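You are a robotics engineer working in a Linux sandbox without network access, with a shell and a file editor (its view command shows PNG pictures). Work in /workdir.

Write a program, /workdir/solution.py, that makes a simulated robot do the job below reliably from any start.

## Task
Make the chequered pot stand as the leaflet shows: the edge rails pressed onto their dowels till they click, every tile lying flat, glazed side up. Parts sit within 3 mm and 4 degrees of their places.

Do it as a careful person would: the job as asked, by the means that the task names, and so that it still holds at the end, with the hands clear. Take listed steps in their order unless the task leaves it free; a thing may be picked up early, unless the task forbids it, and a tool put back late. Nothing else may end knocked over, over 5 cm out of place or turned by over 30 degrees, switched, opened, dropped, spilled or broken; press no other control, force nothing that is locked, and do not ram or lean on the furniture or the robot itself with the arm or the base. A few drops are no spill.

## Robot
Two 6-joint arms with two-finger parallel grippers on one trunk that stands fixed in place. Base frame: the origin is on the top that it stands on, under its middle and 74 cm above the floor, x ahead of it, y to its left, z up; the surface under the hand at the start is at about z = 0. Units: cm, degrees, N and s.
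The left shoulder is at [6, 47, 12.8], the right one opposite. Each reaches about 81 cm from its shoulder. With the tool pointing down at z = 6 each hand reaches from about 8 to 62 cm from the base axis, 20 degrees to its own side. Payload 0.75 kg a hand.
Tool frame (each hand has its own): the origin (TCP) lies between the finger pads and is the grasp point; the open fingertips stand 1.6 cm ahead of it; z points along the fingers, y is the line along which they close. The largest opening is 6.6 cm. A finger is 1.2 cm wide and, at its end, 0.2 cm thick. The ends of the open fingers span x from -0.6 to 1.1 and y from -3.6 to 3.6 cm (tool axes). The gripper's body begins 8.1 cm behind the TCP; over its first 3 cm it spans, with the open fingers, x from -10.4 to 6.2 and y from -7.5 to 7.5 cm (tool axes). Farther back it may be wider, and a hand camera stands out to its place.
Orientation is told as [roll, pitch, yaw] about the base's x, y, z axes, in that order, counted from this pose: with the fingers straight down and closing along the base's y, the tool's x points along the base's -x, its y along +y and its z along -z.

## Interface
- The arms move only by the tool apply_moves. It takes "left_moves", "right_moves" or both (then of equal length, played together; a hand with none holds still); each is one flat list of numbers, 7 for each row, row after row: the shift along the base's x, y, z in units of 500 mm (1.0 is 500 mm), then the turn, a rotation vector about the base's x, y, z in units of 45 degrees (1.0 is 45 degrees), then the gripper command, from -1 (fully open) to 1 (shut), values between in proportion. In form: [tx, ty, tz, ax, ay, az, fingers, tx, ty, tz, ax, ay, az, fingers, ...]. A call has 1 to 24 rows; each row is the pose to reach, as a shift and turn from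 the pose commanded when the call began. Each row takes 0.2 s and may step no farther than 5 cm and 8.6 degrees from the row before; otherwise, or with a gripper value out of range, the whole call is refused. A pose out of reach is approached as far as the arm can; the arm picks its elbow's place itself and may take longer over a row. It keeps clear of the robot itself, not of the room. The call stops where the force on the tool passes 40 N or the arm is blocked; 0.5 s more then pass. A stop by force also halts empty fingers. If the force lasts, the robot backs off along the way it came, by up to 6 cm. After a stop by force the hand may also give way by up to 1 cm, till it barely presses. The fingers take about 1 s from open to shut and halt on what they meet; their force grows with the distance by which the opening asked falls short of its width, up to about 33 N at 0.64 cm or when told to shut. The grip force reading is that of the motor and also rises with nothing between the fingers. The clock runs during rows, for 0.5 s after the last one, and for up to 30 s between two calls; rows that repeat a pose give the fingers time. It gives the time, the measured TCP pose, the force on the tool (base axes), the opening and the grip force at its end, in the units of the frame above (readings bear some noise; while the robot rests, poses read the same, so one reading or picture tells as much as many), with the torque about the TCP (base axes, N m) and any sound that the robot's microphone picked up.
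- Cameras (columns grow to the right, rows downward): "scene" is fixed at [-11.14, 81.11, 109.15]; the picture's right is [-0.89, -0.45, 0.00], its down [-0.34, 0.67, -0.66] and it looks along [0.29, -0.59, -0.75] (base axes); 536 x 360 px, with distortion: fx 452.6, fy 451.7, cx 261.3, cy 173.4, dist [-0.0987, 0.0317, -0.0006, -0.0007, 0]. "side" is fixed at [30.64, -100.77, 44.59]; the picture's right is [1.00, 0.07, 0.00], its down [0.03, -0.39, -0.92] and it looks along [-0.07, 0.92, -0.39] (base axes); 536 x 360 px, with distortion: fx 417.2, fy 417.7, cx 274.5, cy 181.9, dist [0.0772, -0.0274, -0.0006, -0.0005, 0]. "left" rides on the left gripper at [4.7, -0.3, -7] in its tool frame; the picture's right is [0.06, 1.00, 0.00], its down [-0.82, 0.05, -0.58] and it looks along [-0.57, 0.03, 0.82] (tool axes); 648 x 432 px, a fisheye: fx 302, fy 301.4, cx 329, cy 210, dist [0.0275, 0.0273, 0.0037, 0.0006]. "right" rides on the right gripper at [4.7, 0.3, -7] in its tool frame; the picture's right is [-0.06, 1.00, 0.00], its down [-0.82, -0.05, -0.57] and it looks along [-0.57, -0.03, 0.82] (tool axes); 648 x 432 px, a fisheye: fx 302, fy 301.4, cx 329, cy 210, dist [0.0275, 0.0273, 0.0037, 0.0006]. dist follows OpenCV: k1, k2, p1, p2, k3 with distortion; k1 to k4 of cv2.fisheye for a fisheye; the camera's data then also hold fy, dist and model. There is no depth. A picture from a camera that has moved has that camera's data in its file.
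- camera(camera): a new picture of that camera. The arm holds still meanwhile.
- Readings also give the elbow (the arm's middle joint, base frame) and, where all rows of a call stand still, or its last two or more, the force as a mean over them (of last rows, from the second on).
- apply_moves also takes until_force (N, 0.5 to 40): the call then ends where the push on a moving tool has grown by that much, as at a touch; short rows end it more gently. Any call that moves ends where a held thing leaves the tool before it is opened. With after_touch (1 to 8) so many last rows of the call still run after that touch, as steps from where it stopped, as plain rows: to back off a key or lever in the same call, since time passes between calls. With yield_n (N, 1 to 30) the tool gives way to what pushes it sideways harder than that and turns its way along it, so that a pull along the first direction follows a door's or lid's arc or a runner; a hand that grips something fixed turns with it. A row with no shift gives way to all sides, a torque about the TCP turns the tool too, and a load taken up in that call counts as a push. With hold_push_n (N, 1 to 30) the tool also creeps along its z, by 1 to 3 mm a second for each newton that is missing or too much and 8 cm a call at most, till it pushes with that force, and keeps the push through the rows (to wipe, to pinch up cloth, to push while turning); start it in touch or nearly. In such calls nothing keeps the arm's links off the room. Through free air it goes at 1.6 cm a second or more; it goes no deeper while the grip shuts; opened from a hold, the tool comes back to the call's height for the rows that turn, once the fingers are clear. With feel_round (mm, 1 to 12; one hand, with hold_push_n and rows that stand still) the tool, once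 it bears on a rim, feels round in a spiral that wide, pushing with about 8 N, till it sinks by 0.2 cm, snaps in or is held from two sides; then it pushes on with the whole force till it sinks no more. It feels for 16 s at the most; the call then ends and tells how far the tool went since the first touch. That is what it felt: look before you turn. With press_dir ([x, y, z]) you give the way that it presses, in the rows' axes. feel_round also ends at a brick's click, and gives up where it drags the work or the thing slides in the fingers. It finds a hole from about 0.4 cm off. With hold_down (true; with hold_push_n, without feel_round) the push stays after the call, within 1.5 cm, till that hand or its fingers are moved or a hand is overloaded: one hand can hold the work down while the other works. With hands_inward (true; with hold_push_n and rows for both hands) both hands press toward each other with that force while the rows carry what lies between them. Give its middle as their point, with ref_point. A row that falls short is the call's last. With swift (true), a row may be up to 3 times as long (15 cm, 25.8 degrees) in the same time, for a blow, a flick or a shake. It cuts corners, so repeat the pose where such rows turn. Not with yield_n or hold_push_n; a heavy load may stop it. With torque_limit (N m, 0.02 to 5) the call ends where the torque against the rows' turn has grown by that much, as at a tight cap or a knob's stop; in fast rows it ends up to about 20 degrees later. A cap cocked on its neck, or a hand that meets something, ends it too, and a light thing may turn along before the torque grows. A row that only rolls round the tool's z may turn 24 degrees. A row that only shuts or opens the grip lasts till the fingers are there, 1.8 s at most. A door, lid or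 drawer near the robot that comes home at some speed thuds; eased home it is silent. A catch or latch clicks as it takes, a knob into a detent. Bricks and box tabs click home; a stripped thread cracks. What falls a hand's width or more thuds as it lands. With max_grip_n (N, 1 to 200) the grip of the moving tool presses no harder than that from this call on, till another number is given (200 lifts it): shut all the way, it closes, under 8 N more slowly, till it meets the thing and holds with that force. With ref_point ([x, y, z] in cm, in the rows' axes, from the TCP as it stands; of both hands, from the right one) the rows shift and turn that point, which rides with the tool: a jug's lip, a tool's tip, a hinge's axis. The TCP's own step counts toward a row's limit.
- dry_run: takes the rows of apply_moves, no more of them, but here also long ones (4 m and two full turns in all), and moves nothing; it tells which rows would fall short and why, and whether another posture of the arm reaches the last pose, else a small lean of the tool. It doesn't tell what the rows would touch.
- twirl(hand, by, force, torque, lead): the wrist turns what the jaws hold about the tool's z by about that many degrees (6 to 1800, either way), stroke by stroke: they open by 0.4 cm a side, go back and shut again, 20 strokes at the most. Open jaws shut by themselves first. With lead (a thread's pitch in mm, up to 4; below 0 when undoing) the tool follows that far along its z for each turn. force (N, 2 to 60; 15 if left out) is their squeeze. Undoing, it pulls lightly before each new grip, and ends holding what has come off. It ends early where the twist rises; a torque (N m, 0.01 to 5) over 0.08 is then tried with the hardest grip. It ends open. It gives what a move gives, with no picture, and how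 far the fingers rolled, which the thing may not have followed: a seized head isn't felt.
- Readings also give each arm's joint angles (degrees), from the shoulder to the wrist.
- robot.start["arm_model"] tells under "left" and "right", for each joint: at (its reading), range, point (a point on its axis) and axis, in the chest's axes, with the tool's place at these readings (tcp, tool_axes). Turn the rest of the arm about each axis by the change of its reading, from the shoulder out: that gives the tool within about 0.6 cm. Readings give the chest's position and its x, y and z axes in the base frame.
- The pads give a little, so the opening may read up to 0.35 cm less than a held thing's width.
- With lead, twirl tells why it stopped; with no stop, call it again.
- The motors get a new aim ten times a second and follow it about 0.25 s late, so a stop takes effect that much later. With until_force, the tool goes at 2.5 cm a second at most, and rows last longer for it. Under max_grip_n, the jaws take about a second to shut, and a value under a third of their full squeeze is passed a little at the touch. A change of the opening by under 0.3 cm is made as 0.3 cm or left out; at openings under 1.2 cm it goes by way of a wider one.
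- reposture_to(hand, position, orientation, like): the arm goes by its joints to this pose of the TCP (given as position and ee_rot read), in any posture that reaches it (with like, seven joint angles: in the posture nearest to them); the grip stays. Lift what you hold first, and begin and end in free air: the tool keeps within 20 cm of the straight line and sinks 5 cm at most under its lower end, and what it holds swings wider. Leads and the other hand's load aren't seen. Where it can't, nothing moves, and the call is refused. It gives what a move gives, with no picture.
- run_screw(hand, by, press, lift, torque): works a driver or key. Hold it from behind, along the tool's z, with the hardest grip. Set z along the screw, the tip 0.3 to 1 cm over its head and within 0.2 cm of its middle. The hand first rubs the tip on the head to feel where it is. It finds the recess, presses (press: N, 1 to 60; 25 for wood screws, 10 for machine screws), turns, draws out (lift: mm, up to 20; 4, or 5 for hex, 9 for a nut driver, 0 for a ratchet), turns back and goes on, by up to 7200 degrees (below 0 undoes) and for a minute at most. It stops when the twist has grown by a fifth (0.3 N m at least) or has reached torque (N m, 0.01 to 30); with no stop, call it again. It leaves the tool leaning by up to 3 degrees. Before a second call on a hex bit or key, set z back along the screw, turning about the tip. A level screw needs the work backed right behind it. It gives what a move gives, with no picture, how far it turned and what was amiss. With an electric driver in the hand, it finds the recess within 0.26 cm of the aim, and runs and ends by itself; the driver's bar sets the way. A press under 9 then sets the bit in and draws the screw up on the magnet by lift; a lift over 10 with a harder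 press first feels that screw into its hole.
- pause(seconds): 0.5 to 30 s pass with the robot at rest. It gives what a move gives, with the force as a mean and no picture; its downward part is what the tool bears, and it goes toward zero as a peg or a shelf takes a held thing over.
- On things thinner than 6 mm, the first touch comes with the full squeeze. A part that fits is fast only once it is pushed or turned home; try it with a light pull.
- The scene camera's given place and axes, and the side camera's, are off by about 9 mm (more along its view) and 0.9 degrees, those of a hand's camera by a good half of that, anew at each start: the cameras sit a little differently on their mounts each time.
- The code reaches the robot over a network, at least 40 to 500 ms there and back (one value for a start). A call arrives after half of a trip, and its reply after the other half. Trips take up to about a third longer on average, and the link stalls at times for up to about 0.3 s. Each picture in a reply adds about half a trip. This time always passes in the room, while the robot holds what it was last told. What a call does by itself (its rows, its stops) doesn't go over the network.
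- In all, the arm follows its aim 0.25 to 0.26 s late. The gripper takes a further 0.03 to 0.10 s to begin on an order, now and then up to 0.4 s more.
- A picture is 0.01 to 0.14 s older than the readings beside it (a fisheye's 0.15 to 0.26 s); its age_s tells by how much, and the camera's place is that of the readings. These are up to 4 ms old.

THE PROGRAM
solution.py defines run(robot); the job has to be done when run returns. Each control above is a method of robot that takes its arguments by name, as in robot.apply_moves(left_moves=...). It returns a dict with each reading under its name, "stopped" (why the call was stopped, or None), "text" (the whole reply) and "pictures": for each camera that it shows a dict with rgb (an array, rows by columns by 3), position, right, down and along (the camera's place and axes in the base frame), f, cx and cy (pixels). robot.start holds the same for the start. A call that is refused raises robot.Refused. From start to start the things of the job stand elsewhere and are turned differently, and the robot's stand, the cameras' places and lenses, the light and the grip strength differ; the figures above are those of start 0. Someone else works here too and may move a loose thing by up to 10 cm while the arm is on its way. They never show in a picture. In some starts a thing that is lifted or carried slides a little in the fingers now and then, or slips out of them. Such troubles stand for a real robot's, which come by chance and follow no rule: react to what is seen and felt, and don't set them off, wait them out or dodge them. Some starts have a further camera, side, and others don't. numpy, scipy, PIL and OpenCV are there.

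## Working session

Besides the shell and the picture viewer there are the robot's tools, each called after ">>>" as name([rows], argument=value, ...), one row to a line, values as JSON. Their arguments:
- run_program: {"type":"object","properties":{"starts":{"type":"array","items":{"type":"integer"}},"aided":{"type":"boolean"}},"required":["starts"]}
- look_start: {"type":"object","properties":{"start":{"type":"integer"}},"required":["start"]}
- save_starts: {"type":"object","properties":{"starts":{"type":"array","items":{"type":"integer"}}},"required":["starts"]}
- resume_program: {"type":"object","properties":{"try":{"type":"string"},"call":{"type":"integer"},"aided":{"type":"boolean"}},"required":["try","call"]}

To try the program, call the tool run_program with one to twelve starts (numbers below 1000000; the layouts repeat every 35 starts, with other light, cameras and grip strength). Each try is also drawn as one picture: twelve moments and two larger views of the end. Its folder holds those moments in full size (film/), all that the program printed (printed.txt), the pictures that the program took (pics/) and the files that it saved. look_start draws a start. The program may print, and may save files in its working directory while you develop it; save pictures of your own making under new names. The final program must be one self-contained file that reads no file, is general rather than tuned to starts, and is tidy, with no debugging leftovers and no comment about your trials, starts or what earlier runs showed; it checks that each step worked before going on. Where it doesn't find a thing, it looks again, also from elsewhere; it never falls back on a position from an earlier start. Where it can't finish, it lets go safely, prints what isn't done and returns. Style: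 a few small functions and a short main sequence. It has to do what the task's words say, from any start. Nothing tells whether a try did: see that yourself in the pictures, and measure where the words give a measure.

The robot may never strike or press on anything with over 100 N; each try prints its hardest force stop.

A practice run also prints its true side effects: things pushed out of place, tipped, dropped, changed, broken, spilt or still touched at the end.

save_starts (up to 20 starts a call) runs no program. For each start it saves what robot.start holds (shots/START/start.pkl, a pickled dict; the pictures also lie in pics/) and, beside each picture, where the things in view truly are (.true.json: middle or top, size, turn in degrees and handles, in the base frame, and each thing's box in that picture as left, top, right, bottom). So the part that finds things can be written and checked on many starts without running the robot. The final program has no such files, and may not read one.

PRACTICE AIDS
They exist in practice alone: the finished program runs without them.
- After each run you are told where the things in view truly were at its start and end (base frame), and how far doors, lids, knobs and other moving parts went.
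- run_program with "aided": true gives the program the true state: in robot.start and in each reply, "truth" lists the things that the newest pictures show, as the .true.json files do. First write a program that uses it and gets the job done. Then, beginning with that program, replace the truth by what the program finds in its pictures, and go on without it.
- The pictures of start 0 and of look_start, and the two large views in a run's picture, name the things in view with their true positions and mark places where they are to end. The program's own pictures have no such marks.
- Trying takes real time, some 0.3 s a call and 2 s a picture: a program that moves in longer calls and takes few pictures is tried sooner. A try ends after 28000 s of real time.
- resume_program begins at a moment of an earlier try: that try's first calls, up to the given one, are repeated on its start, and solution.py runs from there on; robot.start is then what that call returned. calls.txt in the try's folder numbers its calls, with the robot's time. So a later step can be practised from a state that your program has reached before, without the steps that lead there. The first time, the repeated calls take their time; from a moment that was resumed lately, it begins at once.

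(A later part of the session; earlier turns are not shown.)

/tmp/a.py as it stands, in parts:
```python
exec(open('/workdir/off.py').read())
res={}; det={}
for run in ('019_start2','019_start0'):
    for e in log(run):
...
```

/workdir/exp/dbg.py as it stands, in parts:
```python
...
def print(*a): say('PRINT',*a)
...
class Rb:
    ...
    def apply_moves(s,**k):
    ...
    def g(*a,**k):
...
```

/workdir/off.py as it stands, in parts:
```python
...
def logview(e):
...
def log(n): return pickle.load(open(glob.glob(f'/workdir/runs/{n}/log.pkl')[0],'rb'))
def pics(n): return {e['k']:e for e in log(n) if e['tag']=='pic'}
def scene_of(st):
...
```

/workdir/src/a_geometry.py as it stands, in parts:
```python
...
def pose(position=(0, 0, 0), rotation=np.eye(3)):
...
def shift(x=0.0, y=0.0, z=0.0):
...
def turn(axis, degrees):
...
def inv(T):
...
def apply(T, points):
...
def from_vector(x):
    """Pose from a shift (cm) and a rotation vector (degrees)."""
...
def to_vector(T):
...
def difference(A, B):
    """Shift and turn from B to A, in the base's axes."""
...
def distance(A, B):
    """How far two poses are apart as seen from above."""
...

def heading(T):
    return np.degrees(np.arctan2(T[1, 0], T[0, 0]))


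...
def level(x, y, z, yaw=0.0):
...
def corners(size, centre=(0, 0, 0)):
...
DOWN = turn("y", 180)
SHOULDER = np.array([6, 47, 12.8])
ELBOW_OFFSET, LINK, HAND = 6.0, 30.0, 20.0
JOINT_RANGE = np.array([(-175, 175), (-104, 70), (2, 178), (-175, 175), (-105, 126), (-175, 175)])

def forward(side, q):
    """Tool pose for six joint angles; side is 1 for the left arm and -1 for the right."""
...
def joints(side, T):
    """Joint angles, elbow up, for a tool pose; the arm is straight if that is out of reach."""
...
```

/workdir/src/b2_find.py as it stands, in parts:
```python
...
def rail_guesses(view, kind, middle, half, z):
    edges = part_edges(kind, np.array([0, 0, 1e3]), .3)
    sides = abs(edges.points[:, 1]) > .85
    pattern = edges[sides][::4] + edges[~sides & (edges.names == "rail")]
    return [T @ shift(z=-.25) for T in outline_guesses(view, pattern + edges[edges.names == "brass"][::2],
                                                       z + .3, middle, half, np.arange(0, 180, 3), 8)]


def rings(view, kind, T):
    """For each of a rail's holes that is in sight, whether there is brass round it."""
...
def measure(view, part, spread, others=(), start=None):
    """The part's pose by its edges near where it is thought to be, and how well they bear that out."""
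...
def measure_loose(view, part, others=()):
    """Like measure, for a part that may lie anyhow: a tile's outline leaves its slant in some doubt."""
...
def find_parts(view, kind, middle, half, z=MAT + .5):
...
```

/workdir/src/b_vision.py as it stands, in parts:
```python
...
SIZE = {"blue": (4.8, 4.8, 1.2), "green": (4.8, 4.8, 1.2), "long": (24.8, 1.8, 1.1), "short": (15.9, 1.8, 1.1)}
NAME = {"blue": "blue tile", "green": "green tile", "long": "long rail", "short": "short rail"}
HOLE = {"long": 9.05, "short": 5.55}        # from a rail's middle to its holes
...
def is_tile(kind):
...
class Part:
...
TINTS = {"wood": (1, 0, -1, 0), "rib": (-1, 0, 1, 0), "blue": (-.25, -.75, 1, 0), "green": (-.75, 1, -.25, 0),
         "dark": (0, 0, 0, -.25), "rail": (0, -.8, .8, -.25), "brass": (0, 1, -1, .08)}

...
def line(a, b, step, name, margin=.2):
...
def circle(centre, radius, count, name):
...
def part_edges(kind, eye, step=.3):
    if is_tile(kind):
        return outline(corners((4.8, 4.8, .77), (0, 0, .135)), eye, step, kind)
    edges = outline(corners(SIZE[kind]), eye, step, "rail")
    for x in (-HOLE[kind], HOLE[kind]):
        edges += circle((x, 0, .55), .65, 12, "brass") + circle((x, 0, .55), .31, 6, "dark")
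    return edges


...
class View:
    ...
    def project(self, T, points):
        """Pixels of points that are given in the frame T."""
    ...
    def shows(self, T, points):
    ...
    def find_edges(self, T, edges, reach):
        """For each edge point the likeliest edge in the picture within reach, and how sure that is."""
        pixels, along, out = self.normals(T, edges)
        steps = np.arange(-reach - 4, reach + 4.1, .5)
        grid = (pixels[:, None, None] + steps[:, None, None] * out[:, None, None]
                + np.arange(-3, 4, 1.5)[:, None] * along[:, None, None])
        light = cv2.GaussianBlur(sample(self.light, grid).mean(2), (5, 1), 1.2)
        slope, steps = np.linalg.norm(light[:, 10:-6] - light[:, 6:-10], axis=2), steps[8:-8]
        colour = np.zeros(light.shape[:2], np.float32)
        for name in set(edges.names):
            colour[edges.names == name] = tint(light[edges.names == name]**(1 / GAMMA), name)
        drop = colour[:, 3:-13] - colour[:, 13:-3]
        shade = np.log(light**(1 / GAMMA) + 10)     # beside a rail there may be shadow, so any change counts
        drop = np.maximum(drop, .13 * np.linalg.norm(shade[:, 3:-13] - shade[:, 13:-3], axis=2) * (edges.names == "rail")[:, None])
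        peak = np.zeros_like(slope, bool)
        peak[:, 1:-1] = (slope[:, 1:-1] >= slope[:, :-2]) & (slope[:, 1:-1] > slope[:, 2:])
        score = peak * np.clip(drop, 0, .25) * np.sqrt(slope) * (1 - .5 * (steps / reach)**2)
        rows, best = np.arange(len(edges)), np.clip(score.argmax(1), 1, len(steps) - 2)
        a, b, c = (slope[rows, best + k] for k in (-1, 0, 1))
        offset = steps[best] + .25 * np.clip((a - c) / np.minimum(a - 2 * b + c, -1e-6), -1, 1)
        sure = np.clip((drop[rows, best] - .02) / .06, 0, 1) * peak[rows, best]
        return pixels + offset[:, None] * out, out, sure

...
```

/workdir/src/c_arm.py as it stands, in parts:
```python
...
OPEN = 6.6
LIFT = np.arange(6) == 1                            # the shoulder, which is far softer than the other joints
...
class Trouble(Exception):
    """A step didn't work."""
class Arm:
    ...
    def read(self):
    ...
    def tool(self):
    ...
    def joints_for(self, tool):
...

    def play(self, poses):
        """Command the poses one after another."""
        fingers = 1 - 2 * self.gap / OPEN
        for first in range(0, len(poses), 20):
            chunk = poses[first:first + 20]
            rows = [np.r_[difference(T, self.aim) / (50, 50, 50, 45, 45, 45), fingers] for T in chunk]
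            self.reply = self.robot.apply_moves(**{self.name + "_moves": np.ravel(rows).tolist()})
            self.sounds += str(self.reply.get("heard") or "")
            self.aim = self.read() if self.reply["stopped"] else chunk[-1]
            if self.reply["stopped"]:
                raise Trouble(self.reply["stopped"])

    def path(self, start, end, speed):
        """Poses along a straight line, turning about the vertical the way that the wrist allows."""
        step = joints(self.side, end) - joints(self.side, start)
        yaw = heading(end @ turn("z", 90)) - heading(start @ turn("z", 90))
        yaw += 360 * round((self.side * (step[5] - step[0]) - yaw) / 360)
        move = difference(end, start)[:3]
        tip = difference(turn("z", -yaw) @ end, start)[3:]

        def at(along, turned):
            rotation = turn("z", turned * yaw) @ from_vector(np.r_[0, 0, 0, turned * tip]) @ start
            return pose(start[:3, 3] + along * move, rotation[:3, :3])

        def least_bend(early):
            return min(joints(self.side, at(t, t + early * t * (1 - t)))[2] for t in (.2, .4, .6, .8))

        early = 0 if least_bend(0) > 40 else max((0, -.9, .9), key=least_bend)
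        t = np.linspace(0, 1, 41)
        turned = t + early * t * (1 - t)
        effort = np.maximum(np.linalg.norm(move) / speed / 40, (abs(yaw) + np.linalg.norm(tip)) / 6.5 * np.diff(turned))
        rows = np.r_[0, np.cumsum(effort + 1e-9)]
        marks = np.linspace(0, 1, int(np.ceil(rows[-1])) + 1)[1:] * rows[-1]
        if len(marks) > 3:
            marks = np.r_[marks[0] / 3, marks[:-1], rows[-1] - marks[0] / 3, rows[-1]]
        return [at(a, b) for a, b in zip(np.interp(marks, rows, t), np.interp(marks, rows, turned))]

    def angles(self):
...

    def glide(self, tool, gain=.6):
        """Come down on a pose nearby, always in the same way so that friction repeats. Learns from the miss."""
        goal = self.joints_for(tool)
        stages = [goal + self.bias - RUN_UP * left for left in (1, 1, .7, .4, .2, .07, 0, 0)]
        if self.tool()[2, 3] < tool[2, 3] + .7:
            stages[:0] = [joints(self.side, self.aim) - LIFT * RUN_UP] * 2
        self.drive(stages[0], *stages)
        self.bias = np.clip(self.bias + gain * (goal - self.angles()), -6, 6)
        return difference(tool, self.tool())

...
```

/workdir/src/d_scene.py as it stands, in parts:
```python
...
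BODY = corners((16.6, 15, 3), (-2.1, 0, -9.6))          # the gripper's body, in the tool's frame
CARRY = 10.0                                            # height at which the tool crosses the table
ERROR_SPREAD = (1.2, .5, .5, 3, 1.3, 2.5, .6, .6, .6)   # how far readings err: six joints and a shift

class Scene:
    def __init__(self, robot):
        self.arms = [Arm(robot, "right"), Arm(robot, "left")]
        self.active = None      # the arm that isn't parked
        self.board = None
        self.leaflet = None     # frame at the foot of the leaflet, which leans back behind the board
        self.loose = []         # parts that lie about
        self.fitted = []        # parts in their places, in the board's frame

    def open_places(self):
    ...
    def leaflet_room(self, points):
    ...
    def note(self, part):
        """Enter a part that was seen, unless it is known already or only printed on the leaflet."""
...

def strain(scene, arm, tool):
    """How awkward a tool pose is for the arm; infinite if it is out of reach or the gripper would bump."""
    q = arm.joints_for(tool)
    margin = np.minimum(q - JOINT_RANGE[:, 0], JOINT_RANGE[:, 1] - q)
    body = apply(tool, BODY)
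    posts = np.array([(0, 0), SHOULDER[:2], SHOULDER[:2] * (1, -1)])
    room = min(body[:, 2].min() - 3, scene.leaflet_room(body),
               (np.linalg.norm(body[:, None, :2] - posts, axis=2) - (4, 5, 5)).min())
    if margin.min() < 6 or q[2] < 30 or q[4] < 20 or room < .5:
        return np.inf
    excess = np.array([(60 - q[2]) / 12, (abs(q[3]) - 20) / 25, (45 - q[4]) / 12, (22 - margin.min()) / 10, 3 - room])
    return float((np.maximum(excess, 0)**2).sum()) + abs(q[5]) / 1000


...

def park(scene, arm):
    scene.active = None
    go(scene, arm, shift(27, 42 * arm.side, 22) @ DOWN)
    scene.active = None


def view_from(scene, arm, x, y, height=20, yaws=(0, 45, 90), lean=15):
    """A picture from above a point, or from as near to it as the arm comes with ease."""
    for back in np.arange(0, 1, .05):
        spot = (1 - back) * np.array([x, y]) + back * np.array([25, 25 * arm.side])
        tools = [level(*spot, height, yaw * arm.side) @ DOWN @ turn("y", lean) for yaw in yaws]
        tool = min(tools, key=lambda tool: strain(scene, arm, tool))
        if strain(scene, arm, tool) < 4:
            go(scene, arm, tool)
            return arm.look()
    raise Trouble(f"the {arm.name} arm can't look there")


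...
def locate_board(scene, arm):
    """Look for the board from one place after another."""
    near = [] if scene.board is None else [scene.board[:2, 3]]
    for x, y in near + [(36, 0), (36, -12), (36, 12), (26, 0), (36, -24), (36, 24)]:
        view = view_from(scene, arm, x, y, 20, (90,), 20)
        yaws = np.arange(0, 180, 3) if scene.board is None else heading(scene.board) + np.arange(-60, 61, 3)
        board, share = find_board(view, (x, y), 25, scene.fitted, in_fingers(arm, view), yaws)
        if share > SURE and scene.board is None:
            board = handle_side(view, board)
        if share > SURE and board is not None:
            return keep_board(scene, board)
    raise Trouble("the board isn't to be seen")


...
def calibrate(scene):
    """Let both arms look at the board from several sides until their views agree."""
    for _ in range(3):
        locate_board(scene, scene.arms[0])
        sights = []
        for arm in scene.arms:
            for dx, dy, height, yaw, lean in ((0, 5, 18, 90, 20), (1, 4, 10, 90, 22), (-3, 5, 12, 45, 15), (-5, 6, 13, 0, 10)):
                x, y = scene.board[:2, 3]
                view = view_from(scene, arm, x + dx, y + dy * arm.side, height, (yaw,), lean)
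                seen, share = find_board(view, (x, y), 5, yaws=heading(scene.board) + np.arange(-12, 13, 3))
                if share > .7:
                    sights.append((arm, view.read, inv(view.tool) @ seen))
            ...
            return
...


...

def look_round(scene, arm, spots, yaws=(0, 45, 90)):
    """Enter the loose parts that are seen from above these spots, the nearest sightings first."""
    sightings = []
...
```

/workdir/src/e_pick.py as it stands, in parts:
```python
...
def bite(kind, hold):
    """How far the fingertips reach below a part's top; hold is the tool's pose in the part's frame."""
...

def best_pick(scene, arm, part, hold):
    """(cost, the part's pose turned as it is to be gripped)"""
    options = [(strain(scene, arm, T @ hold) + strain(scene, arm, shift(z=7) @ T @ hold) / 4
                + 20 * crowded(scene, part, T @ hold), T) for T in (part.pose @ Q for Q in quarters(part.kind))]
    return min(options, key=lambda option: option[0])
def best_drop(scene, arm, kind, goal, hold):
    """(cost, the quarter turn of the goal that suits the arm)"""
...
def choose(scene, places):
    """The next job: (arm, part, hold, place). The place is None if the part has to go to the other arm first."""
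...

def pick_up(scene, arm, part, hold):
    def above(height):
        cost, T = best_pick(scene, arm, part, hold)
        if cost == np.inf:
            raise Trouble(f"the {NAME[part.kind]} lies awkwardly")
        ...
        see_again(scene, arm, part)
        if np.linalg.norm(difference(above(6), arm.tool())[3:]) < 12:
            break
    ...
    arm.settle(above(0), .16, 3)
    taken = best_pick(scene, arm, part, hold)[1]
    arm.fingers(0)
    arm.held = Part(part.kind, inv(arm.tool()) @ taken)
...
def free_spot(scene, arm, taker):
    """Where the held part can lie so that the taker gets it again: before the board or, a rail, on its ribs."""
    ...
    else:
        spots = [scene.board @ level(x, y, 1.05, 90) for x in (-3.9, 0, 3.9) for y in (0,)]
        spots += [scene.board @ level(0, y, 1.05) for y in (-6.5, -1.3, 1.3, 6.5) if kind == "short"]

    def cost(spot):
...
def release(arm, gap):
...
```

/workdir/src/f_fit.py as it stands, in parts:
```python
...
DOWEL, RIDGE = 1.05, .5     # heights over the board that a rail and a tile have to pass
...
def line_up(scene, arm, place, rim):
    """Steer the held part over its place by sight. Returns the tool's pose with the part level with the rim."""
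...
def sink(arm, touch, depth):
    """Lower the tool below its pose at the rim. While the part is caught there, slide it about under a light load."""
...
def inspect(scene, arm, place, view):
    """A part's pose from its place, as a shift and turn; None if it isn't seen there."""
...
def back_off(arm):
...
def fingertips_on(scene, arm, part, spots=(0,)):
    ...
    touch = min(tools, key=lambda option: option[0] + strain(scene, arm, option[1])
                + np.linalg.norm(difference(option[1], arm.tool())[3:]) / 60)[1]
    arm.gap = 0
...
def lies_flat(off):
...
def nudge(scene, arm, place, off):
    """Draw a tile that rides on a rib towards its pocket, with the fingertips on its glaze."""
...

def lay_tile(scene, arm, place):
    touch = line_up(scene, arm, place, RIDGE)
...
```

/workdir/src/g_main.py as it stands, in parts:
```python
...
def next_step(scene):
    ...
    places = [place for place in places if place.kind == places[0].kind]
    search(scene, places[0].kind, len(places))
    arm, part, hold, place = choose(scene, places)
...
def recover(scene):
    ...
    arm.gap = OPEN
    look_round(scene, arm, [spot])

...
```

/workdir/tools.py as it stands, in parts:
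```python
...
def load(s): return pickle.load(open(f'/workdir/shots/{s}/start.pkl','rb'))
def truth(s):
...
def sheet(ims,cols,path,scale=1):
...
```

View /workdir/v/a.png

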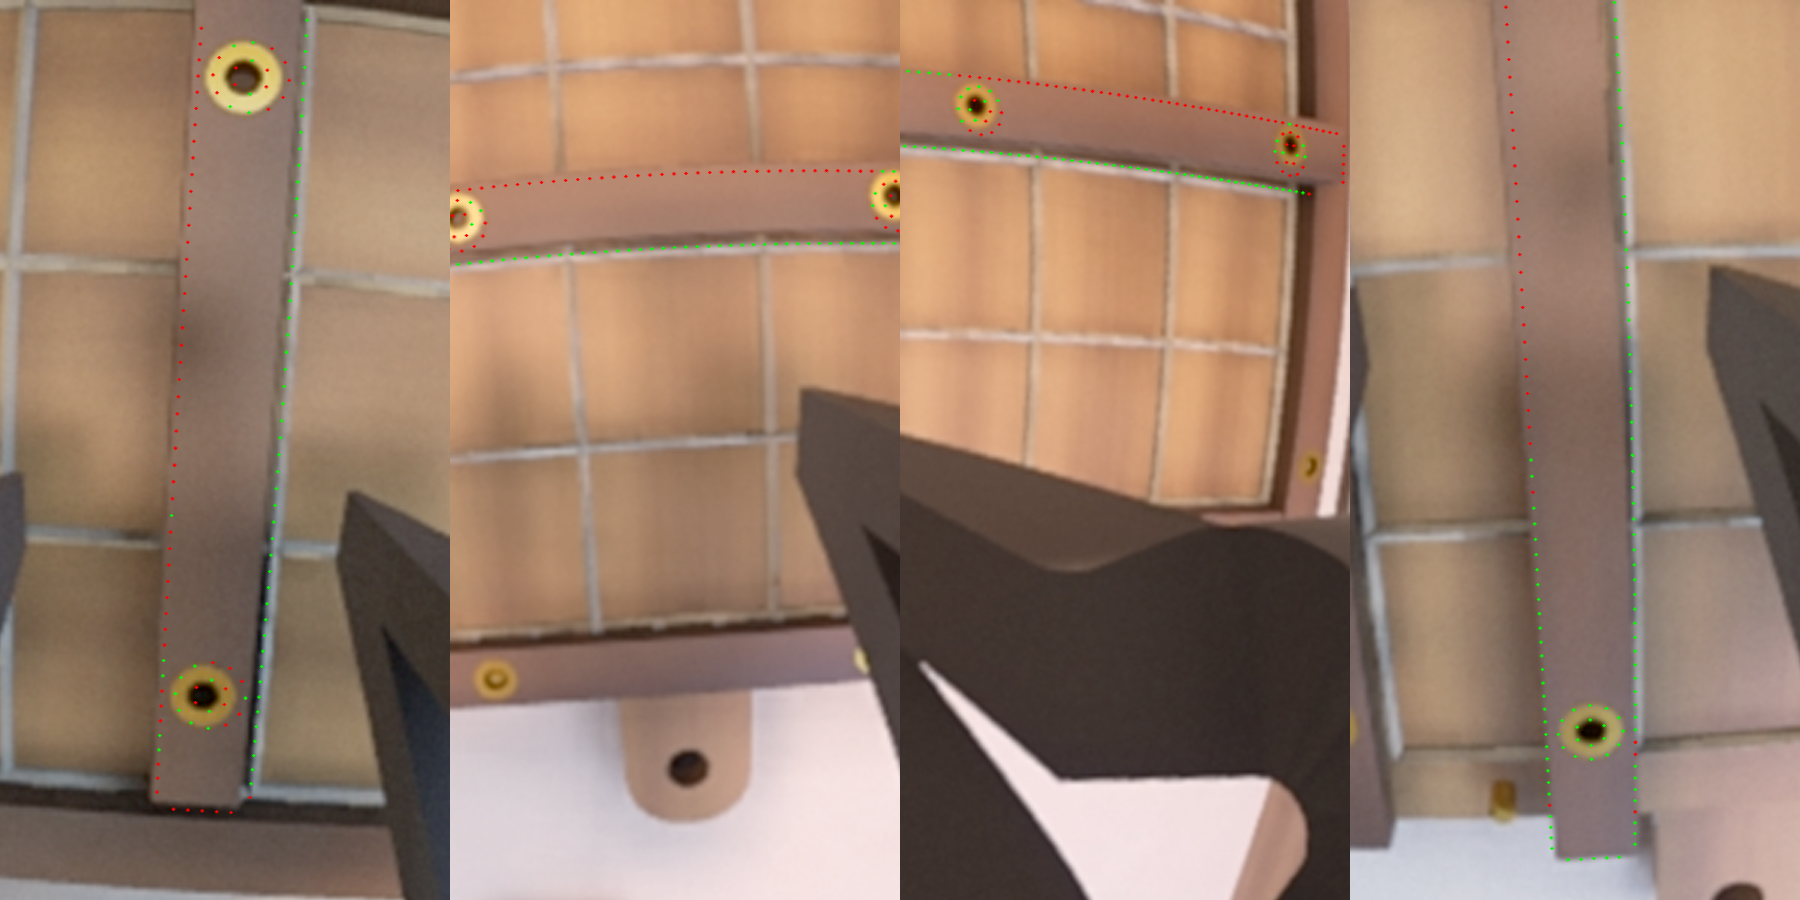

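```bash
cd /workdir; sed -i 's/circle((x, 0, .55), .65, 12, "brass") + circle((x, 0, .55), .31, 6, "dark")/circle((x, 0, .55), .65, 20, "brass") + circle((x, 0, .55), .31, 8, "dark")/; ' src/b_vision.py; sed -i 's/edges\[edges.names == "brass"\]\[::2\]/edges[edges.names == "brass"][::3]/' src/b2_find.py
cat > /tmp/b.py <<'E'
src=open('/workdir/off.py').read()
exec(src)
import inspect as I
code=open('/workdir/src/b_vision.py').read()
for var in ('unsigned','signed','dark'):
    c=code
    if var!='unsigned': c=c.replace('.13 * np.linalg.norm(shade','0 * np.linalg.norm(shade')
    if var=='dark': c=c.replace('(0, -.8, .8, -.25)','(0,0,0,-.25)')
    exec(c); print(var)
    for run in ('019_start2','019_start0'):
        for e in log(run):
            if e.get('tag')!='pic' or not e['held'] or e['k']>46: continue
            v=logview(e); kind,H=e['held']
            T,s=measure(v,Part(kind,v.tool@H),(.6,.15,.5,4,6,4))
            print('  ',run[-1],e['k'],e['where'][:8],round(s,2),to_vector(inv(v.tool)@T@DOWN@turn('y',20)) )
E
python3 /tmp/b.py; python3 /tmp/a.py | tail -3
```

```text
unsigned
   2 20 pick_up 0.98 [ 0.32  0.01  1.65 -0.11  0.47  0.01]
   2 21 line_up 0.99 [ 0.38  0.01  1.66 -0.08  0.34  0.02]
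   2 22 line_up 1.0 [ 0.4   0.    1.61 -0.22  0.52 -0.02]
   2 26 pick_up 1.0 [ 2.61  0.01  2.36 -0.21 -0.25 -0.01]
   2 27 line_up 0.95 [ 2.59  0.01  2.34 -0.21 -0.04 -0.01]
   2 28 line_up 0.98 [ 2.64  0.01  2.29 -0.11  0.21  0.07]
   2 32 pick_up 1.0 [ 0.3  -0.    1.63 -0.96 -0.1  -0.07]
   2 33 line_up 0.88 [ 0.33  0.    1.62 -1.12 -0.15 -0.11]
   2 34 line_up 0.88 [ 0.23  0.    1.56 -1.13  1.93  0.05]
   2 41 pick_up 1.0 [ 0.16 -0.01  1.7  -0.26 -0.31  0.01]
   0 39 pick_up 0.9 [ 0.29 -0.    1.6   1.03  0.14  0.48]
   0 40 line_up 0.98 [0.09 0.   1.63 2.96 0.55 1.07]
   0 41 line_up 0.96 [ 0.16  0.01  1.67  2.73 -0.03  1.13]
   0 45 pick_up 0.88 [ 4.47  0.01  3.93 -0.15 -7.61  0.02]
   0 46 line_up 0.85 [ 4.45  0.02  3.94  0.13 -7.67  0.16]
signed
   2 20 pick_up 0.97 [ 0.32  0.01  1.65 -0.1   0.47  0.01]
   2 21 line_up 0.99 [ 0.38  0.01  1.66 -0.08  0.34  0.02]
   2 22 line_up 1.0 [ 0.4   0.    1.61 -0.22  0.51 -0.02]
   2 26 pick_up 0.94 [ 2.61  0.01  2.36 -0.02 -0.15  0.05]
   2 27 line_up 0.89 [ 2.59  0.01  2.34 -0.2  -0.03 -0.  ]
   2 28 line_up 0.95 [ 2.63  0.01  2.3  -0.16  0.14  0.07]
   2 32 pick_up 1.0 [ 0.3  -0.    1.63 -0.96 -0.1  -0.07]
   2 33 line_up 0.87 [ 0.33  0.    1.62 -1.12 -0.15 -0.11]
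   2 34 line_up 0.83 [ 0.21  0.01  1.54 -1.21  2.42  0.07]
   2 41 pick_up 1.0 [ 0.16 -0.01  1.7  -0.26 -0.31  0.01]
   0 39 pick_up 0.89 [ 0.29 -0.    1.6   1.04  0.14  0.49]
   0 40 line_up 0.98 [0.09 0.   1.63 2.96 0.55 1.07]
   0 41 line_up 0.96 [ 0.16  0.01  1.67  2.73 -0.03  1.13]
   0 45 pick_up 0.88 [ 4.47  0.01  3.93 -0.15 -7.61  0.02]
   0 46 line_up 0.85 [ 4.45  0.02  3.94  0.13 -7.67  0.16]
dark
   2 20 pick_up 0.98 [ 0.32  0.01  1.65 -0.11  0.47  0.01]
   2 21 line_up 0.99 [ 0.38  0.01  1.66 -0.09  0.33  0.02]
   2 22 line_up 1.0 [ 0.4   0.01  1.61 -0.22  0.51 -0.02]
   2 26 pick_up 0.93 [ 2.6   0.01  2.35  0.09 -0.07  0.09]
   2 27 line_up 0.87 [ 2.6   0.01  2.33 -0.09  0.1   0.04]
   2 28 line_up 0.94 [ 2.63  0.01  2.31 -0.22  0.08  0.02]
   2 32 pick_up 1.0 [ 0.3  -0.    1.63 -0.96 -0.1  -0.07]
   2 33 line_up 0.87 [ 0.33  0.    1.62 -1.12 -0.15 -0.11]
   2 34 line_up 0.83 [ 0.2   0.01  1.54 -1.23  2.47  0.08]
   2 41 pick_up 1.0 [ 0.16 -0.01  1.7  -0.26 -0.31  0.01]
   0 39 pick_up 0.9 [ 0.29 -0.    1.6   1.03  0.14  0.48]
   0 40 line_up 0.98 [0.09 0.   1.63 2.96 0.55 1.07]
   0 41 line_up 0.95 [ 0.16  0.01  1.67  2.73 -0.04  1.13]
   0 45 pick_up 0.87 [ 4.47  0.02  3.93 -0.29 -7.64 -0.04]
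   0 46 line_up 0.85 [ 4.46  0.01  3.94  0.21 -7.68  0.2 ]
fitted 42 share pct [0.   0.84 0.88] err [ 0.13  0.43 -0.19] [0.52 0.57 0.65]
mat 81 share pct [0.87 0.93 0.97] err [-0.01 -0.18 -0.12] [0.27 0.4  0.2 ]
ribs 33 share pct [0.   0.52 0.69] err [0.13 0.06 0.07] [0.37 0.38 0.31]
```

```bash
cd /workdir; cat > /tmp/b.py <<'E'
exec(open('/workdir/off.py').read())
L=log('019_start0'); st=[e for e in L if e['tag']=='step'][0]['scene']
P=pics('019_start0')
for t in truth(0):
    if 'tile' in t['name']:
        d=min(np.linalg.norm(p[1][:3,3]-t['centre']) for p in st['loose'])
        if d>1.0:
            print(t['name'],t['centre'],t['tilt'],round(d,1))
            for k in range(9,18):
                v=logview(P[k]); T=level(*t['centre'],t['yaw'])
                print('   ',k,P[k]['where'],v.pose[:3,3],v.shows(T,corners((4.8,4.8,1))).mean(),v.project(T,np.zeros(3)),round(measure_loose(v,Part(t['name'].split()[0],T))[1],2))
E
python3 /tmp/b.py
```

```text
green tile [3.7, 14.6, 0.6] 0 15.7
    9 calibrate [28.47  0.47 21.54] 0.0 [ 540.51 -200.26] 0.0
    10 survey [14.66  7.83 28.19] 0.5 [407.03  -8.07] 0.47
    11 survey [19.48 22.84 28.16] 0.0 [245.49 -61.37] 0.0
    12 survey [26.98 45.49 28.47] 0.0 [ 62.17 -87.56] 0.0
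    13 survey [42.42 21.25 27.83] 0.0 [ 559.4  -158.26] 0.0
    14 survey [14.39 -9.05 28.3 ] 0.5 [561.22  -0.37] 0.62
    15 survey [ 19.75 -33.78  28.74] 0.0 [688.17   3.46] 0.0
    16 survey [ 27.38 -45.98  28.59] 0.0 [731.   -25.39] 0.0
    17 survey [ 41.38 -34.1   28.28] 0.0 [ 686.38 -155.11] 0.0
```

```bash
cd /workdir; cat > /tmp/b.py <<'E'
exec(open('/workdir/off.py').read())
import matplotlib; 
E
python3 /tmp/b.py 2>&1 | tail -1; cat > /tmp/b.py <<'E'
exec(open('/workdir/off.py').read())
pts=[]
for s in range(35):
    tr=truth(s); lg=[t for t in tr if t['name'].startswith('long')][0]
    ts=[t for t in tr if 'tile' in t['name']]
    pts+=[(t['centre'][0],t['centre'][1],s) for t in ts]
    if len(ts)!=12: print(s,len(ts))
pts=np.array(pts); print(pts.min(0),pts.max(0))
im=np.full((700,1300,3),255,np.uint8)
for x in range(0,61,10): cv2.line(im,(0,650-x*10),(1300,650-x*10),(220,220,220)); cv2.putText(im,str(x),(0,650-x*10),0,.5,(0,0,0))
for y in range(-60,61,10): cv2.line(im,(650-y*10,0),(650-y*10,700),(220,220,220)); cv2.putText(im,str(y),(650-y*10,690),0,.5,(0,0,0))
for x,y,s in pts: cv2.circle(im,(int(650-y*10),int(650-x*10)),3,(255,0,0),-1)
sheet([im],1,'/workdir/v/a.png')
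E
python3 /tmp/b.py
```

```text
ModuleNotFoundError: No module named 'matplotlib'
[  3.2 -51.3   0. ] [52.4 52.5 34. ]
```

View /workdir/v/a.png

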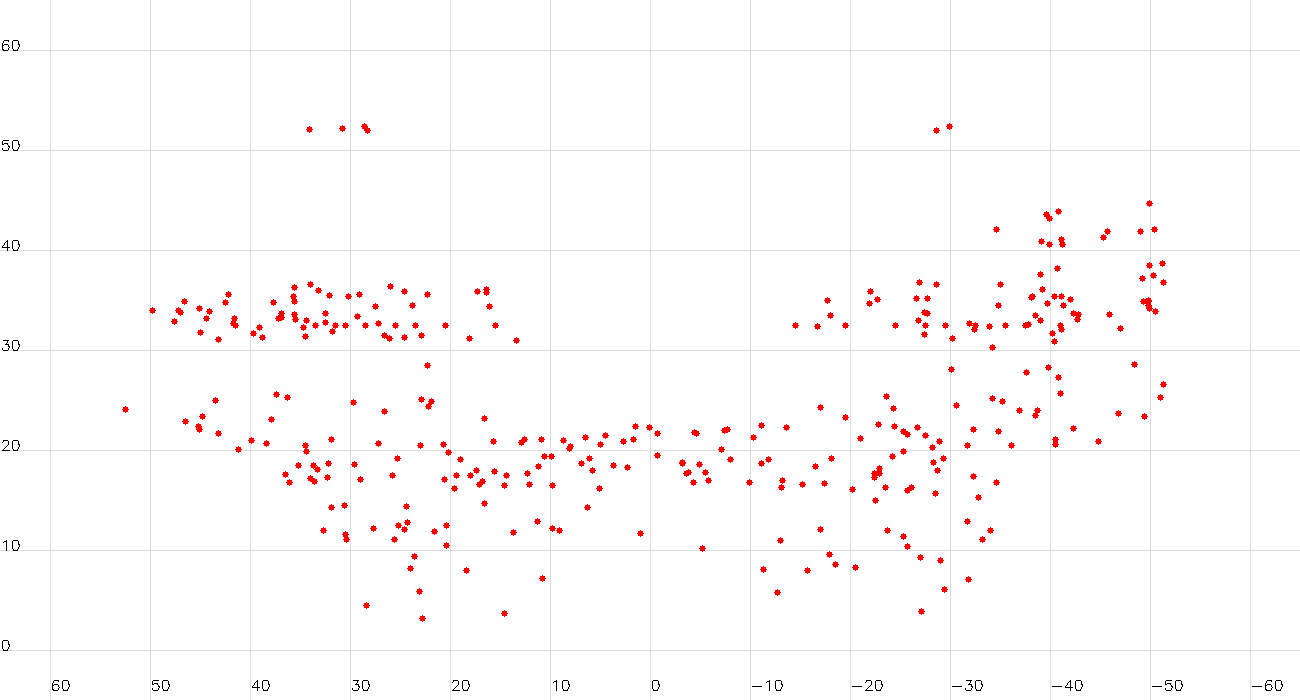

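```bash
cd /workdir; cat > /tmp/b.py <<'E'
exec(open('/workdir/off.py').read())
L=log('019_start0'); st=[e for e in L if e['tag']=='step'][0]['scene']; sc=scene_of(st); sc.leaflet=shift(52.2,0)
P=pics('019_start0'); v=logview(P[10]); arm=sc.arms[1]; arm.error*=0
G=np.array([(x,y,1.7) for x in range(2,55,2) for y in range(0,55,2)],float)
keep=(np.hypot(G[:,0],G[:,1])>10)&(np.hypot(G[:,0]-6,G[:,1]-47)>14)&~((G[:,0]>25)&(G[:,1]<9))&~((G[:,0]>50)&(G[:,1]<16))&(np.hypot(G[:,0],G[:,1])<66)
G=G[keep]; C=corners((5.5,5.5,1))
cands={}
for x in range(10,48,4):
  for y in range(4,52,4):
    for yaw in (0,45,90):
        T=level(x,y,20,yaw)@DOWN@turn('y',15)
        if strain(sc,arm,T)>3: continue
        v.pose=T@arm.mount
        ok=v.shows(np.eye(4),G[:,None]+C).all(1)&(np.linalg.norm(G-v.pose[:3,3],axis=1)<40)
        cands[(x,y,yaw)]=ok
print(len(cands),len(G))
K=list(cands); A=np.array([cands[k] for k in K]).astype(int)
rng=np.random.default_rng(0)
def sc_(idx):
    n=A[idx].sum(0); return (n>0).mean()+.15*(n>1).mean()
for n in (4,5):
  best=None
  for rep in range(8):
    idx=list(rng.integers(len(K),size=n))
    for it in range(4):
        for j in range(n):
            idx[j]=max(range(len(K)),key=lambda c:sc_(idx[:j]+[c]+idx[j+1:]))
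    if best is None or sc_(idx)>sc_(best): best=idx
  m=A[best].sum(0); print(n,[K[i] for i in best],(m>0).mean(),(m>1).mean(),G[m==0][:,:2].tolist())
E
time python3 /tmp/b.py
```

```text
310 525
4 [(34, 24, 45), (30, 28, 90), (14, 4, 0), (26, 20, 90)] 0.9828571428571429 0.3942857142857143 [[2.0, 32.0], [16.0, 28.0], [18.0, 18.0], [20.0, 54.0], [40.0, 20.0], [48.0, 10.0], [48.0, 28.0], [50.0, 10.0], [54.0, 30.0]]
5 [(22, 16, 90), (38, 20, 45), (38, 24, 90), (30, 28, 90), (10, 4, 0)] 0.9980952380952381 0.659047619047619 [[20.0, 54.0]]
real	0m2.450s
user	0m2.366s
sys	0m0.218s
```

```bash
cd /workdir; cat >> /tmp/b.py <<'E'
R=[('long',level(x,yb+27.8,1.75,90)) for x in (41.5,47) for yb in (-5,0,5,10)]+[('short',level(x,31.5-yb,1.75,90)) for x in (41.5,47) for yb in (-5,0,5,10)]
B=[]
for (x,y,yaw) in K:
    v.pose=level(x,y,20,yaw)@DOWN@turn('y',15)@arm.mount
    B.append([v.shows(T,np.array([(s*HOLE[k]+a,b,.55) for s in (1,-1) for a in (-1.5,1.5) for b in (-1.5,1.5)])).all() and np.linalg.norm((T-v.pose)[:3,3])<36 for k,T in R])
B=np.array(B).astype(int)
def sc_(idx):
    n=A[idx].sum(0); m=B[idx].sum(0); return (n>0).mean()+.15*(n>1).mean()+.3*(m>0).mean()+.05*(m>1).mean()
n=5; best=None
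for rep in range(12):
    idx=list(rng.integers(len(K),size=n))
    for it in range(4):
        for j in range(n):
            idx[j]=max(range(len(K)),key=lambda c:sc_(idx[:j]+[c]+idx[j+1:]))
    if best is None or sc_(idx)>sc_(best): best=idx
m=A[best].sum(0); print(n,[K[i] for i in best],(m>0).mean(),(m>1).mean(),G[m==0][:,:2].tolist(),B[best].sum(0))
E
time python3 /tmp/b.py | tail -1
```

```text
5 [(42, 24, 90), (30, 28, 90), (46, 16, 90), (26, 16, 90), (14, 4, 0)] 0.9923809523809524 0.6438095238095238 [[2.0, 32.0], [12.0, 34.0], [20.0, 54.0], [54.0, 30.0]] [1 2 2 1 1 2 2 2 2 2 2 2 2 2 2 2]
real	0m4.571s
user	0m4.341s
sys	0m0.221s
```

```bash
cd /workdir; python3 - <<'E'
def edit(p,pairs):
    p='/workdir/src/'+p; s=open(p).read()
    for a,b in pairs:
        if isinstance(a,tuple):
            i=s.index(a[0]); j=s.index(a[1],i) if a[1] else len(s); s=s[:i]+b+s[j:]
        else:
            assert s.count(a)==1,(p,a,s.count(a)); s=s.replace(a,b)
    open(p,'w').write(s)
open('/workdir/ed.py','w').write('''def edit(p,pairs):
    p='/workdir/src/'+p; s=open(p).read()
    for a,b in pairs:
        if isinstance(a,tuple):
            i=s.index(a[0]); j=s.index(a[1],i) if a[1] else len(s); s=s[:i]+b+s[j:]
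        else:
            assert s.count(a)==1,(p,a,s.count(a)); s=s.replace(a,b)
    open(p,'w').write(s)
''')
edit('a_geometry.py',[('JOINT_RANGE = np.array([(-175, 175), (-104, 70), (2, 178), (-175, 175), (-105, 126), (-175, 175)])',
 'JOINT_RANGE = np.array([(-175, 175), (-104, 70), (24, 178), (-175, 175), (14, 126), (-175, 175)])   # as it is used'),
 ('''def heading(T):''','''def angle(A, B):
    return np.linalg.norm(difference(A, B)[3:])


def heading(T):''')])
edit('c_arm.py',[(('    def play(self','    def glide'),'''    def play(self, poses):
        """Command the poses one after another."""
        fingers = 1 - 2 * self.gap / OPEN
        for first in range(0, len(poses), 24):
            chunk = poses[first:first + 24]
            rows = [np.r_[difference(T, self.aim) / (50, 50, 50, 45, 45, 45), fingers] for T in chunk]
            self.reply = self.robot.apply_moves(**{self.name + "_moves": np.ravel(rows).tolist()})
            self.sounds += str(self.reply.get("heard") or "")
            self.aim = chunk[-1]
            halt = self.reply["stopped"] or next((key for key in self.reply if "out of reach" in key), None)
            if halt:
                self.aim = self.read()
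                raise Trouble(halt)

    def angles(self):
        return joints(self.side, self.read())

    def drive(self, *stages, speed=1.5):
        """Command one set of joint angles after another, at so many cm a row."""
        q, poses = joints(self.side, self.aim), []
        for goal in stages:
            step = difference(forward(self.side, goal), forward(self.side, q))
            rows = int(max(np.linalg.norm(step[:3]) / speed, np.linalg.norm(step[3:]) / 7.5)) + 1
            poses += [forward(self.side, between) for between in np.linspace(q, goal, rows + 1)[1:]]
            q = goal
        self.play(poses)

    def travel(self, *tools, speed=3.5):
        """Go through these poses, to within a centimetre or two."""
        stages = [self.joints_for(tool) + self.bias * ~LIFT for tool in tools]
        self.drive(*stages, stages[-1], speed=speed)
        miss = self.joints_for(tools[-1]) - self.angles()
        if abs(miss).max() > 12:
            raise Trouble(f"the {self.name} arm didn't get where it was sent")
        self.bias = np.clip(self.bias + .8 * miss * ~LIFT, -6, 6)

''')])
edit('d_scene.py',[(('def strain(','def park('),'''def margins(scene, arm, tool):
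    """For a tool pose: the joint angles, how near they come to their ends, and the room round gripper and load."""
    q = arm.joints_for(tool)
    body = apply(tool, BODY)
    points = np.vstack([body, apply(tool @ arm.held.pose, corners(arm.held.size))]) if arm.held else body
    posts = np.array([(0, 0), SHOULDER[:2], SHOULDER[:2] * (1, -1)])
    room = min(body[:, 2].min() - 3, scene.leaflet_room(points),
               (np.linalg.norm(points[:, None, :2] - posts, axis=2) - (4, 5, 5)).min())
    return q, np.minimum(q - JOINT_RANGE[:, 0], JOINT_RANGE[:, 1] - q).min(), room


def strain(scene, arm, tool, spin=0.0):
    """How awkward a tool pose is for the arm, whose last joint should be near spin; infinite if it can't be had."""
    q, margin, room = margins(scene, arm, tool)
    if margin < 6 or room < .5:
        return np.inf
    excess = np.array([(60 - q[2]) / 12, (abs(q[3]) - 20) / 25, (45 - q[4]) / 12, (22 - margin) / 10, 3 - room])
    return float((np.maximum(excess, 0)**2).sum()) + ((q[5] - spin) / 150)**2


def sweep(arm, start, end, speed, bow, early):
    """Tool poses from start to end on a line that is bowed towards the arm's easiest spot.
    The tool turns about the vertical the way that the wrist allows, early or late."""
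    step = arm.joints_for(end) - arm.joints_for(start)
    yaw = heading(end @ turn("z", 90)) - heading(start @ turn("z", 90))
    yaw += 360 * round((arm.side * (step[5] - step[0]) - yaw) / 360)
    tip = difference(turn("z", -yaw) @ end, start)[3:]
    t = np.linspace(0, 1, 41)
    inward = np.r_[(28, 22 * arm.side) - (start + end)[:2, 3] / 2, 0]
    line = start[:3, 3] + np.outer(t, (end - start)[:3, 3]) + np.outer(bow * np.sin(np.pi * t), inward)
    turned = t + early * t * (1 - t)
    rows = np.maximum(np.linalg.norm(np.diff(line, axis=0), axis=1) / speed / .9,
                      np.diff(turned) * (abs(yaw) + np.linalg.norm(tip)) / 6.5)
    rows = np.r_[0, np.cumsum(rows + 1e-9)]
    marks = np.linspace(0, rows[-1], int(rows[-1]) + 2)
    marks = np.r_[marks[1] / 3, marks[1:-1], rows[-1] - marks[1] / 3, rows[-1]]
    return [pose(p, (turn("z", a * yaw) @ from_vector(np.r_[0, 0, 0, a * tip]) @ start)[:3, :3])
            for *p, a in zip(*(np.interp(marks, rows, values) for values in (*line.T, turned)))]


def route(scene, arm, start, end, speed):
    """The straightest sweep that keeps the arm within its range and clear of things."""
    best, most = None, -np.inf
    for bow in (0, .3, .6, 1):
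        for early in (0, -.9, .9):
            tools = sweep(arm, start, end, speed, bow, early)
            spare = [min(margin / 3 - 1.5, room - 1.5) for _, margin, room in (margins(scene, arm, T) for T in tools)]
            if min(spare) >= min(spare[0], spare[-1], .5) - .5:
                return tools
            if min(spare) > most:
                best, most = tools, min(spare)
    return best


def go(scene, arm, tool, speed=3.5):
    """Travel to a tool pose above everything on the table, with the other arm out of the way."""
    if scene.active not in (None, arm):
        park(scene, scene.active)
    scene.active = arm
    here, stops = arm.tool(), []
    if distance(tool, here) > 1.5 or angle(tool, here) > 12:
        start, end = (shift(z=max(CARRY - T[2, 3], 0)) @ T for T in (here, tool))
        stops = [start] + route(scene, arm, start, end, speed)
    arm.travel(*stops, tool, speed=speed)


'''),
('''def view_from(scene, arm, x, y, height=20, yaws=(0, 45, 90), lean=15):''','''def view_from(scene, arm, x, y, yaw, height=20, lean=15):'''),
('''        tools = [level(*spot, height, yaw * arm.side) @ DOWN @ turn("y", lean) for yaw in yaws]
        tool = min(tools, key=lambda tool: strain(scene, arm, tool))
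''','''        tool = level(*spot, height, yaw * arm.side) @ DOWN @ turn("y", lean)
'''),
('view_from(scene, arm, x, y, 20, (90,), 20)','view_from(scene, arm, x, y, 90, 20, 20)'),
('y + dy * arm.side, height, (yaw,), lean)','y + dy * arm.side, yaw, height, lean)'),
(('def look_round',None),'''def look_round(scene, arm, spots):
    """Enter the loose parts that are seen from above these spots (x, y, yaw), the nearest sightings first."""
    sightings = []
    for spot in spots:
        view = view_from(scene, arm, *spot)
        for kind in {place.kind for place in scene.open_places()}:
            parts = find_parts(view, kind, view.pose[:2, 3], 32)
            if scene.begun:
                parts += find_parts(view, kind, scene.board[:2, 3], 13, scene.board[2, 3] + 1.3)
            sightings += [(np.linalg.norm((part.pose - view.pose)[:3, 3]), part) for part in parts
                          if is_tile(kind) or sum(rings(view, kind, part.pose)) == 2]
    for _, part in sorted(sightings, key=lambda sighting: sighting[0]):
        scene.note(part)


def survey(scene):
    for arm in scene.arms[::-1]:
        look_round(scene, arm, [(x, y * arm.side, yaw) for x, y, yaw in SURVEY])


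def search(scene, kind):
    """Look from one place after another until a loose part of the kind is known."""
    for spots in (SEARCH, SURVEY):
        for arm in sorted(scene.arms, key=lambda arm: arm is not scene.active):
            for x, y, yaw in spots:
                if any(part.kind == kind for part in scene.loose):
                    return
                look_round(scene, arm, [(x, y * arm.side, yaw)])
'''),
('''ERROR_SPREAD =''','''SURVEY = ((14, 4, 0), (26, 16, 90), (30, 28, 90), (42, 24, 90), (46, 16, 90))       # x, y and yaw of views
SEARCH = ((38, 2, 90), (38, 20, 45), (42, 36, 45), (26, 42, 0), (18, 26, 45), (16, 10, 45))
ERROR_SPREAD ='''),
('''        self.board = None
''','''        self.begun = False      # whether any part has been taken yet
        self.board = None
'''),
])
edit('e_pick.py',[
('''def best_pick(scene, arm, part, hold):
    """(cost, the part's pose turned as it is to be gripped)"""
    options = [(strain(scene, arm, T @ hold) + strain(scene, arm, shift(z=7) @ T @ hold) / 4
''','''def best_pick(scene, arm, part, hold, spin=0.0):
    """(cost, the part's pose turned as it is to be gripped)"""
    options = [(strain(scene, arm, T @ hold, spin) + strain(scene, arm, shift(z=7) @ T @ hold, spin) / 4
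'''),
('''def pick_up(scene, arm, part, hold):
    def above(height):
        cost, T = best_pick(scene, arm, part, hold)
''','''def pick_up(scene, arm, part, hold, place):
    """Take a part so that the wrist needs to turn little on the way to the place, if there is one."""
    spin = 0.0
    if place:
        goal = scene.board @ place.pose
        spin = arm.joints_for(goal @ best_drop(scene, arm, part.kind, goal, hold)[1] @ hold)[5]

    def above(height):
        cost, T = best_pick(scene, arm, part, hold, spin)
'''),
('if np.linalg.norm(difference(above(6), arm.tool())[3:]) < 12:','if angle(above(6), arm.tool()) < 12:'),
('''taken = best_pick(scene, arm, part, hold)[1]
''','''taken = best_pick(scene, arm, part, hold, spin)[1]
    scene.begun = True
'''),
('''        spots = [scene.board @ level(x, y, 1.05, 90) for x in (-3.9, 0, 3.9) for y in (0,)]
        spots += [scene.board @ level(0, y, 1.05) for y in (-6.5, -1.3, 1.3, 6.5) if kind == "short"]
''','''        spots = [scene.board @ level(x, y, 1.05, 90) for x in (-4.9, 0, 4.9) for y in ((-2, 0, 2) if kind == "short" else (0,))]
'''),
])
edit('f_fit.py',[
('+ np.linalg.norm(difference(option[1], arm.tool())[3:]) / 60)[1]','+ angle(option[1], arm.tool()) / 60)[1]'),
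(('def lay_tile',None),'''def bed_tile(scene, arm, place):
    """See that the tile under the hand lies in its pocket, and help it in if it doesn't."""
    for _ in range(5):
        off = inspect(scene, arm, place, back_off(arm))
        if lies_flat(off):
            scene.fitted.append(place)
            return
        if off is None or np.hypot(*off[:2]) > 1.2:
            break
        nudge(scene, arm, place, off)
    raise Trouble(f"the {NAME[place.kind]} doesn't lie in its pocket")


def lay_tile(scene, arm, place):
    touch = line_up(scene, arm, place, RIDGE)
    sink(arm, touch, RIDGE - np.clip(bite(place.kind, inv(arm.held.pose)) - .42, .17, .38))
    release(arm, 4.95)
    bed_tile(scene, arm, place)
''')])
edit('g_main.py',[
('search(scene, places[0].kind, len(places))','search(scene, places[0].kind)'),
('pick_up(scene, arm, part, hold)','pick_up(scene, arm, part, hold, place)'),
('look_round(scene, arm, [spot])','look_round(scene, arm, [(*spot, 45)])'),
])
E
cat > /tmp/b.py <<'E'
exec(open('/workdir/off.py').read())
import time
# offline plan check over all layouts, with routes
L=log('019_start0'); st=[e for e in L if e['tag']=='step'][0]['scene']
worst=[]
_route=route
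def check(sc,arm,a,b,tag):
    a,b=(shift(z=max(CARRY-T[2,3],0))@T for T in (a,b))
    ts=route(sc,arm,a,b,3); m=np.array([margins(sc,arm,T)[1:] for T in ts])
    q=np.array([arm.joints_for(T) for T in ts])
    worst.append((m[:,0].min(),m[:,1].min(),len(ts),abs(np.diff(q,axis=0)).max(),tag))
t0=time.time(); relays=0
for s in range(35):
    sc=scene_of(st); sc.begun=False; tr=truth(s); sc.fitted=[]; sc.loose=[]; sc.active=None
    for a in sc.arms: a.error=a.error*0; a.held=None
    for t in tr:
        k=t['name'].split()[0]
        if k in SIZE: sc.loose.append(Part(k,level(*t['centre'],t['yaw']+(90 if k=='short' else 0))))
    yb=round([p for p in sc.loose if p.kind=='long'][0].pose[1,3]-27.8); sc.board=level(37,yb,2.8); sc.leaflet=shift(52.2,yb-2)
    at={a:shift(27,42*a.side,22)@DOWN for a in sc.arms}
    while sc.open_places():
        pl=sc.open_places(); pl=[p for p in pl if p.kind==pl[0].kind]
        arm,part,hold,place=choose(sc,pl)
        if sc.active not in (None,arm): o=sc.active; check(sc,o,at[o],shift(27,42*o.side,22)@DOWN,(s,'park')); at[o]=shift(27,42*o.side,22)@DOWN
        sc.active=arm; spin=0
        if place: g=sc.board@place.pose; spin=arm.joints_for(g@best_drop(sc,arm,part.kind,g,hold)[1]@hold)[5]
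        c,T=best_pick(sc,arm,part,hold,spin); P=shift(z=6)@T@hold
        check(sc,arm,at[arm],P,(s,'to',part.kind,round(c,1))); sc.loose.remove(part); arm.held=Part(part.kind,inv(hold))
        if place: g=sc.board@place.pose; c,Q=best_drop(sc,arm,part.kind,g,hold); D=g@Q@hold; sc.fitted.append(place)
        else: spot=free_spot(sc,arm,sc.arms[arm is sc.arms[0]]); D=spot@hold; sc.loose.append(Part(part.kind,spot)); relays+=1; c=0
        check(sc,arm,P,shift(z=4.5)@D,(s,'carry',part.kind,round(c,1),round(arm.joints_for(D)[5]-arm.joints_for(P)[5]))); arm.held=None; at[arm]=shift(z=4)@D
print(time.time()-t0,relays,len(worst))
for key in (0,1): 
    for w in sorted(worst,key=lambda w:w[key])[:6]: print(np.round(w[:4],1),w[4])
for w in sorted(worst,key=lambda w:-w[3])[:3]: print(np.round(w[:4],1),w[4])
print(sorted([w[4][3] for w in worst if len(w[4])>3])[-10:]); print(sorted([abs(w[4][4]) for w in worst if len(w[4])>4 and w[4][2] in('long','short')])[-10:])
E
python3 /tmp/b.py
```

```text
43.21283936500549 20 1299
[ 6.8  4.5 45.   9.6] (33, 'to', 'green', np.float64(0.4))
[ 7.6  4.5 30.   7.8] (33, 'carry', 'short', 0, 206)
[13.4  9.6 21.  10.1] (33, 'park')
[17.2  9.3 18.   6.7] (0, 'carry', 'short', np.float64(2.3), -52)
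[17.2  9.3 18.   6.7] (3, 'carry', 'short', np.float64(2.3), -52)
[17.2  9.3 18.   6.7] (5, 'carry', 'short', np.float64(2.3), -52)
[27.5  0.4 26.   7.1] (33, 'to', 'blue', np.float64(1.5))
[25.9  1.5 11.   7.7] (6, 'to', 'blue', np.float64(0.2))
[36.3  1.7 13.   7.3] (28, 'to', 'blue', np.float64(0.0))
[20.8  1.7 23.   8.3] (33, 'carry', 'blue', np.float64(0.1), -159)
[32.8  1.9 10.   8.3] (9, 'carry', 'green', np.float64(0.6), 4)
[31.4  2.  27.   6.9] (24, 'to', 'green', np.float64(0.5))
[21.   8.6 16.  10.3] (33, 'to', 'blue', np.float64(0.5))
[13.4  9.6 21.  10.1] (33, 'park')
[34.5  9.6 19.  10.1] (2, 'park')
[np.float64(2.3), np.float64(2.3), np.float64(2.3), np.float64(2.3), np.float64(2.3), np.float64(2.3), np.float64(2.3), np.float64(2.3), np.float64(2.3), np.float64(2.7)]
[194, 194, 194, 194, 194, 194, 194, 194, 194, 206]
```

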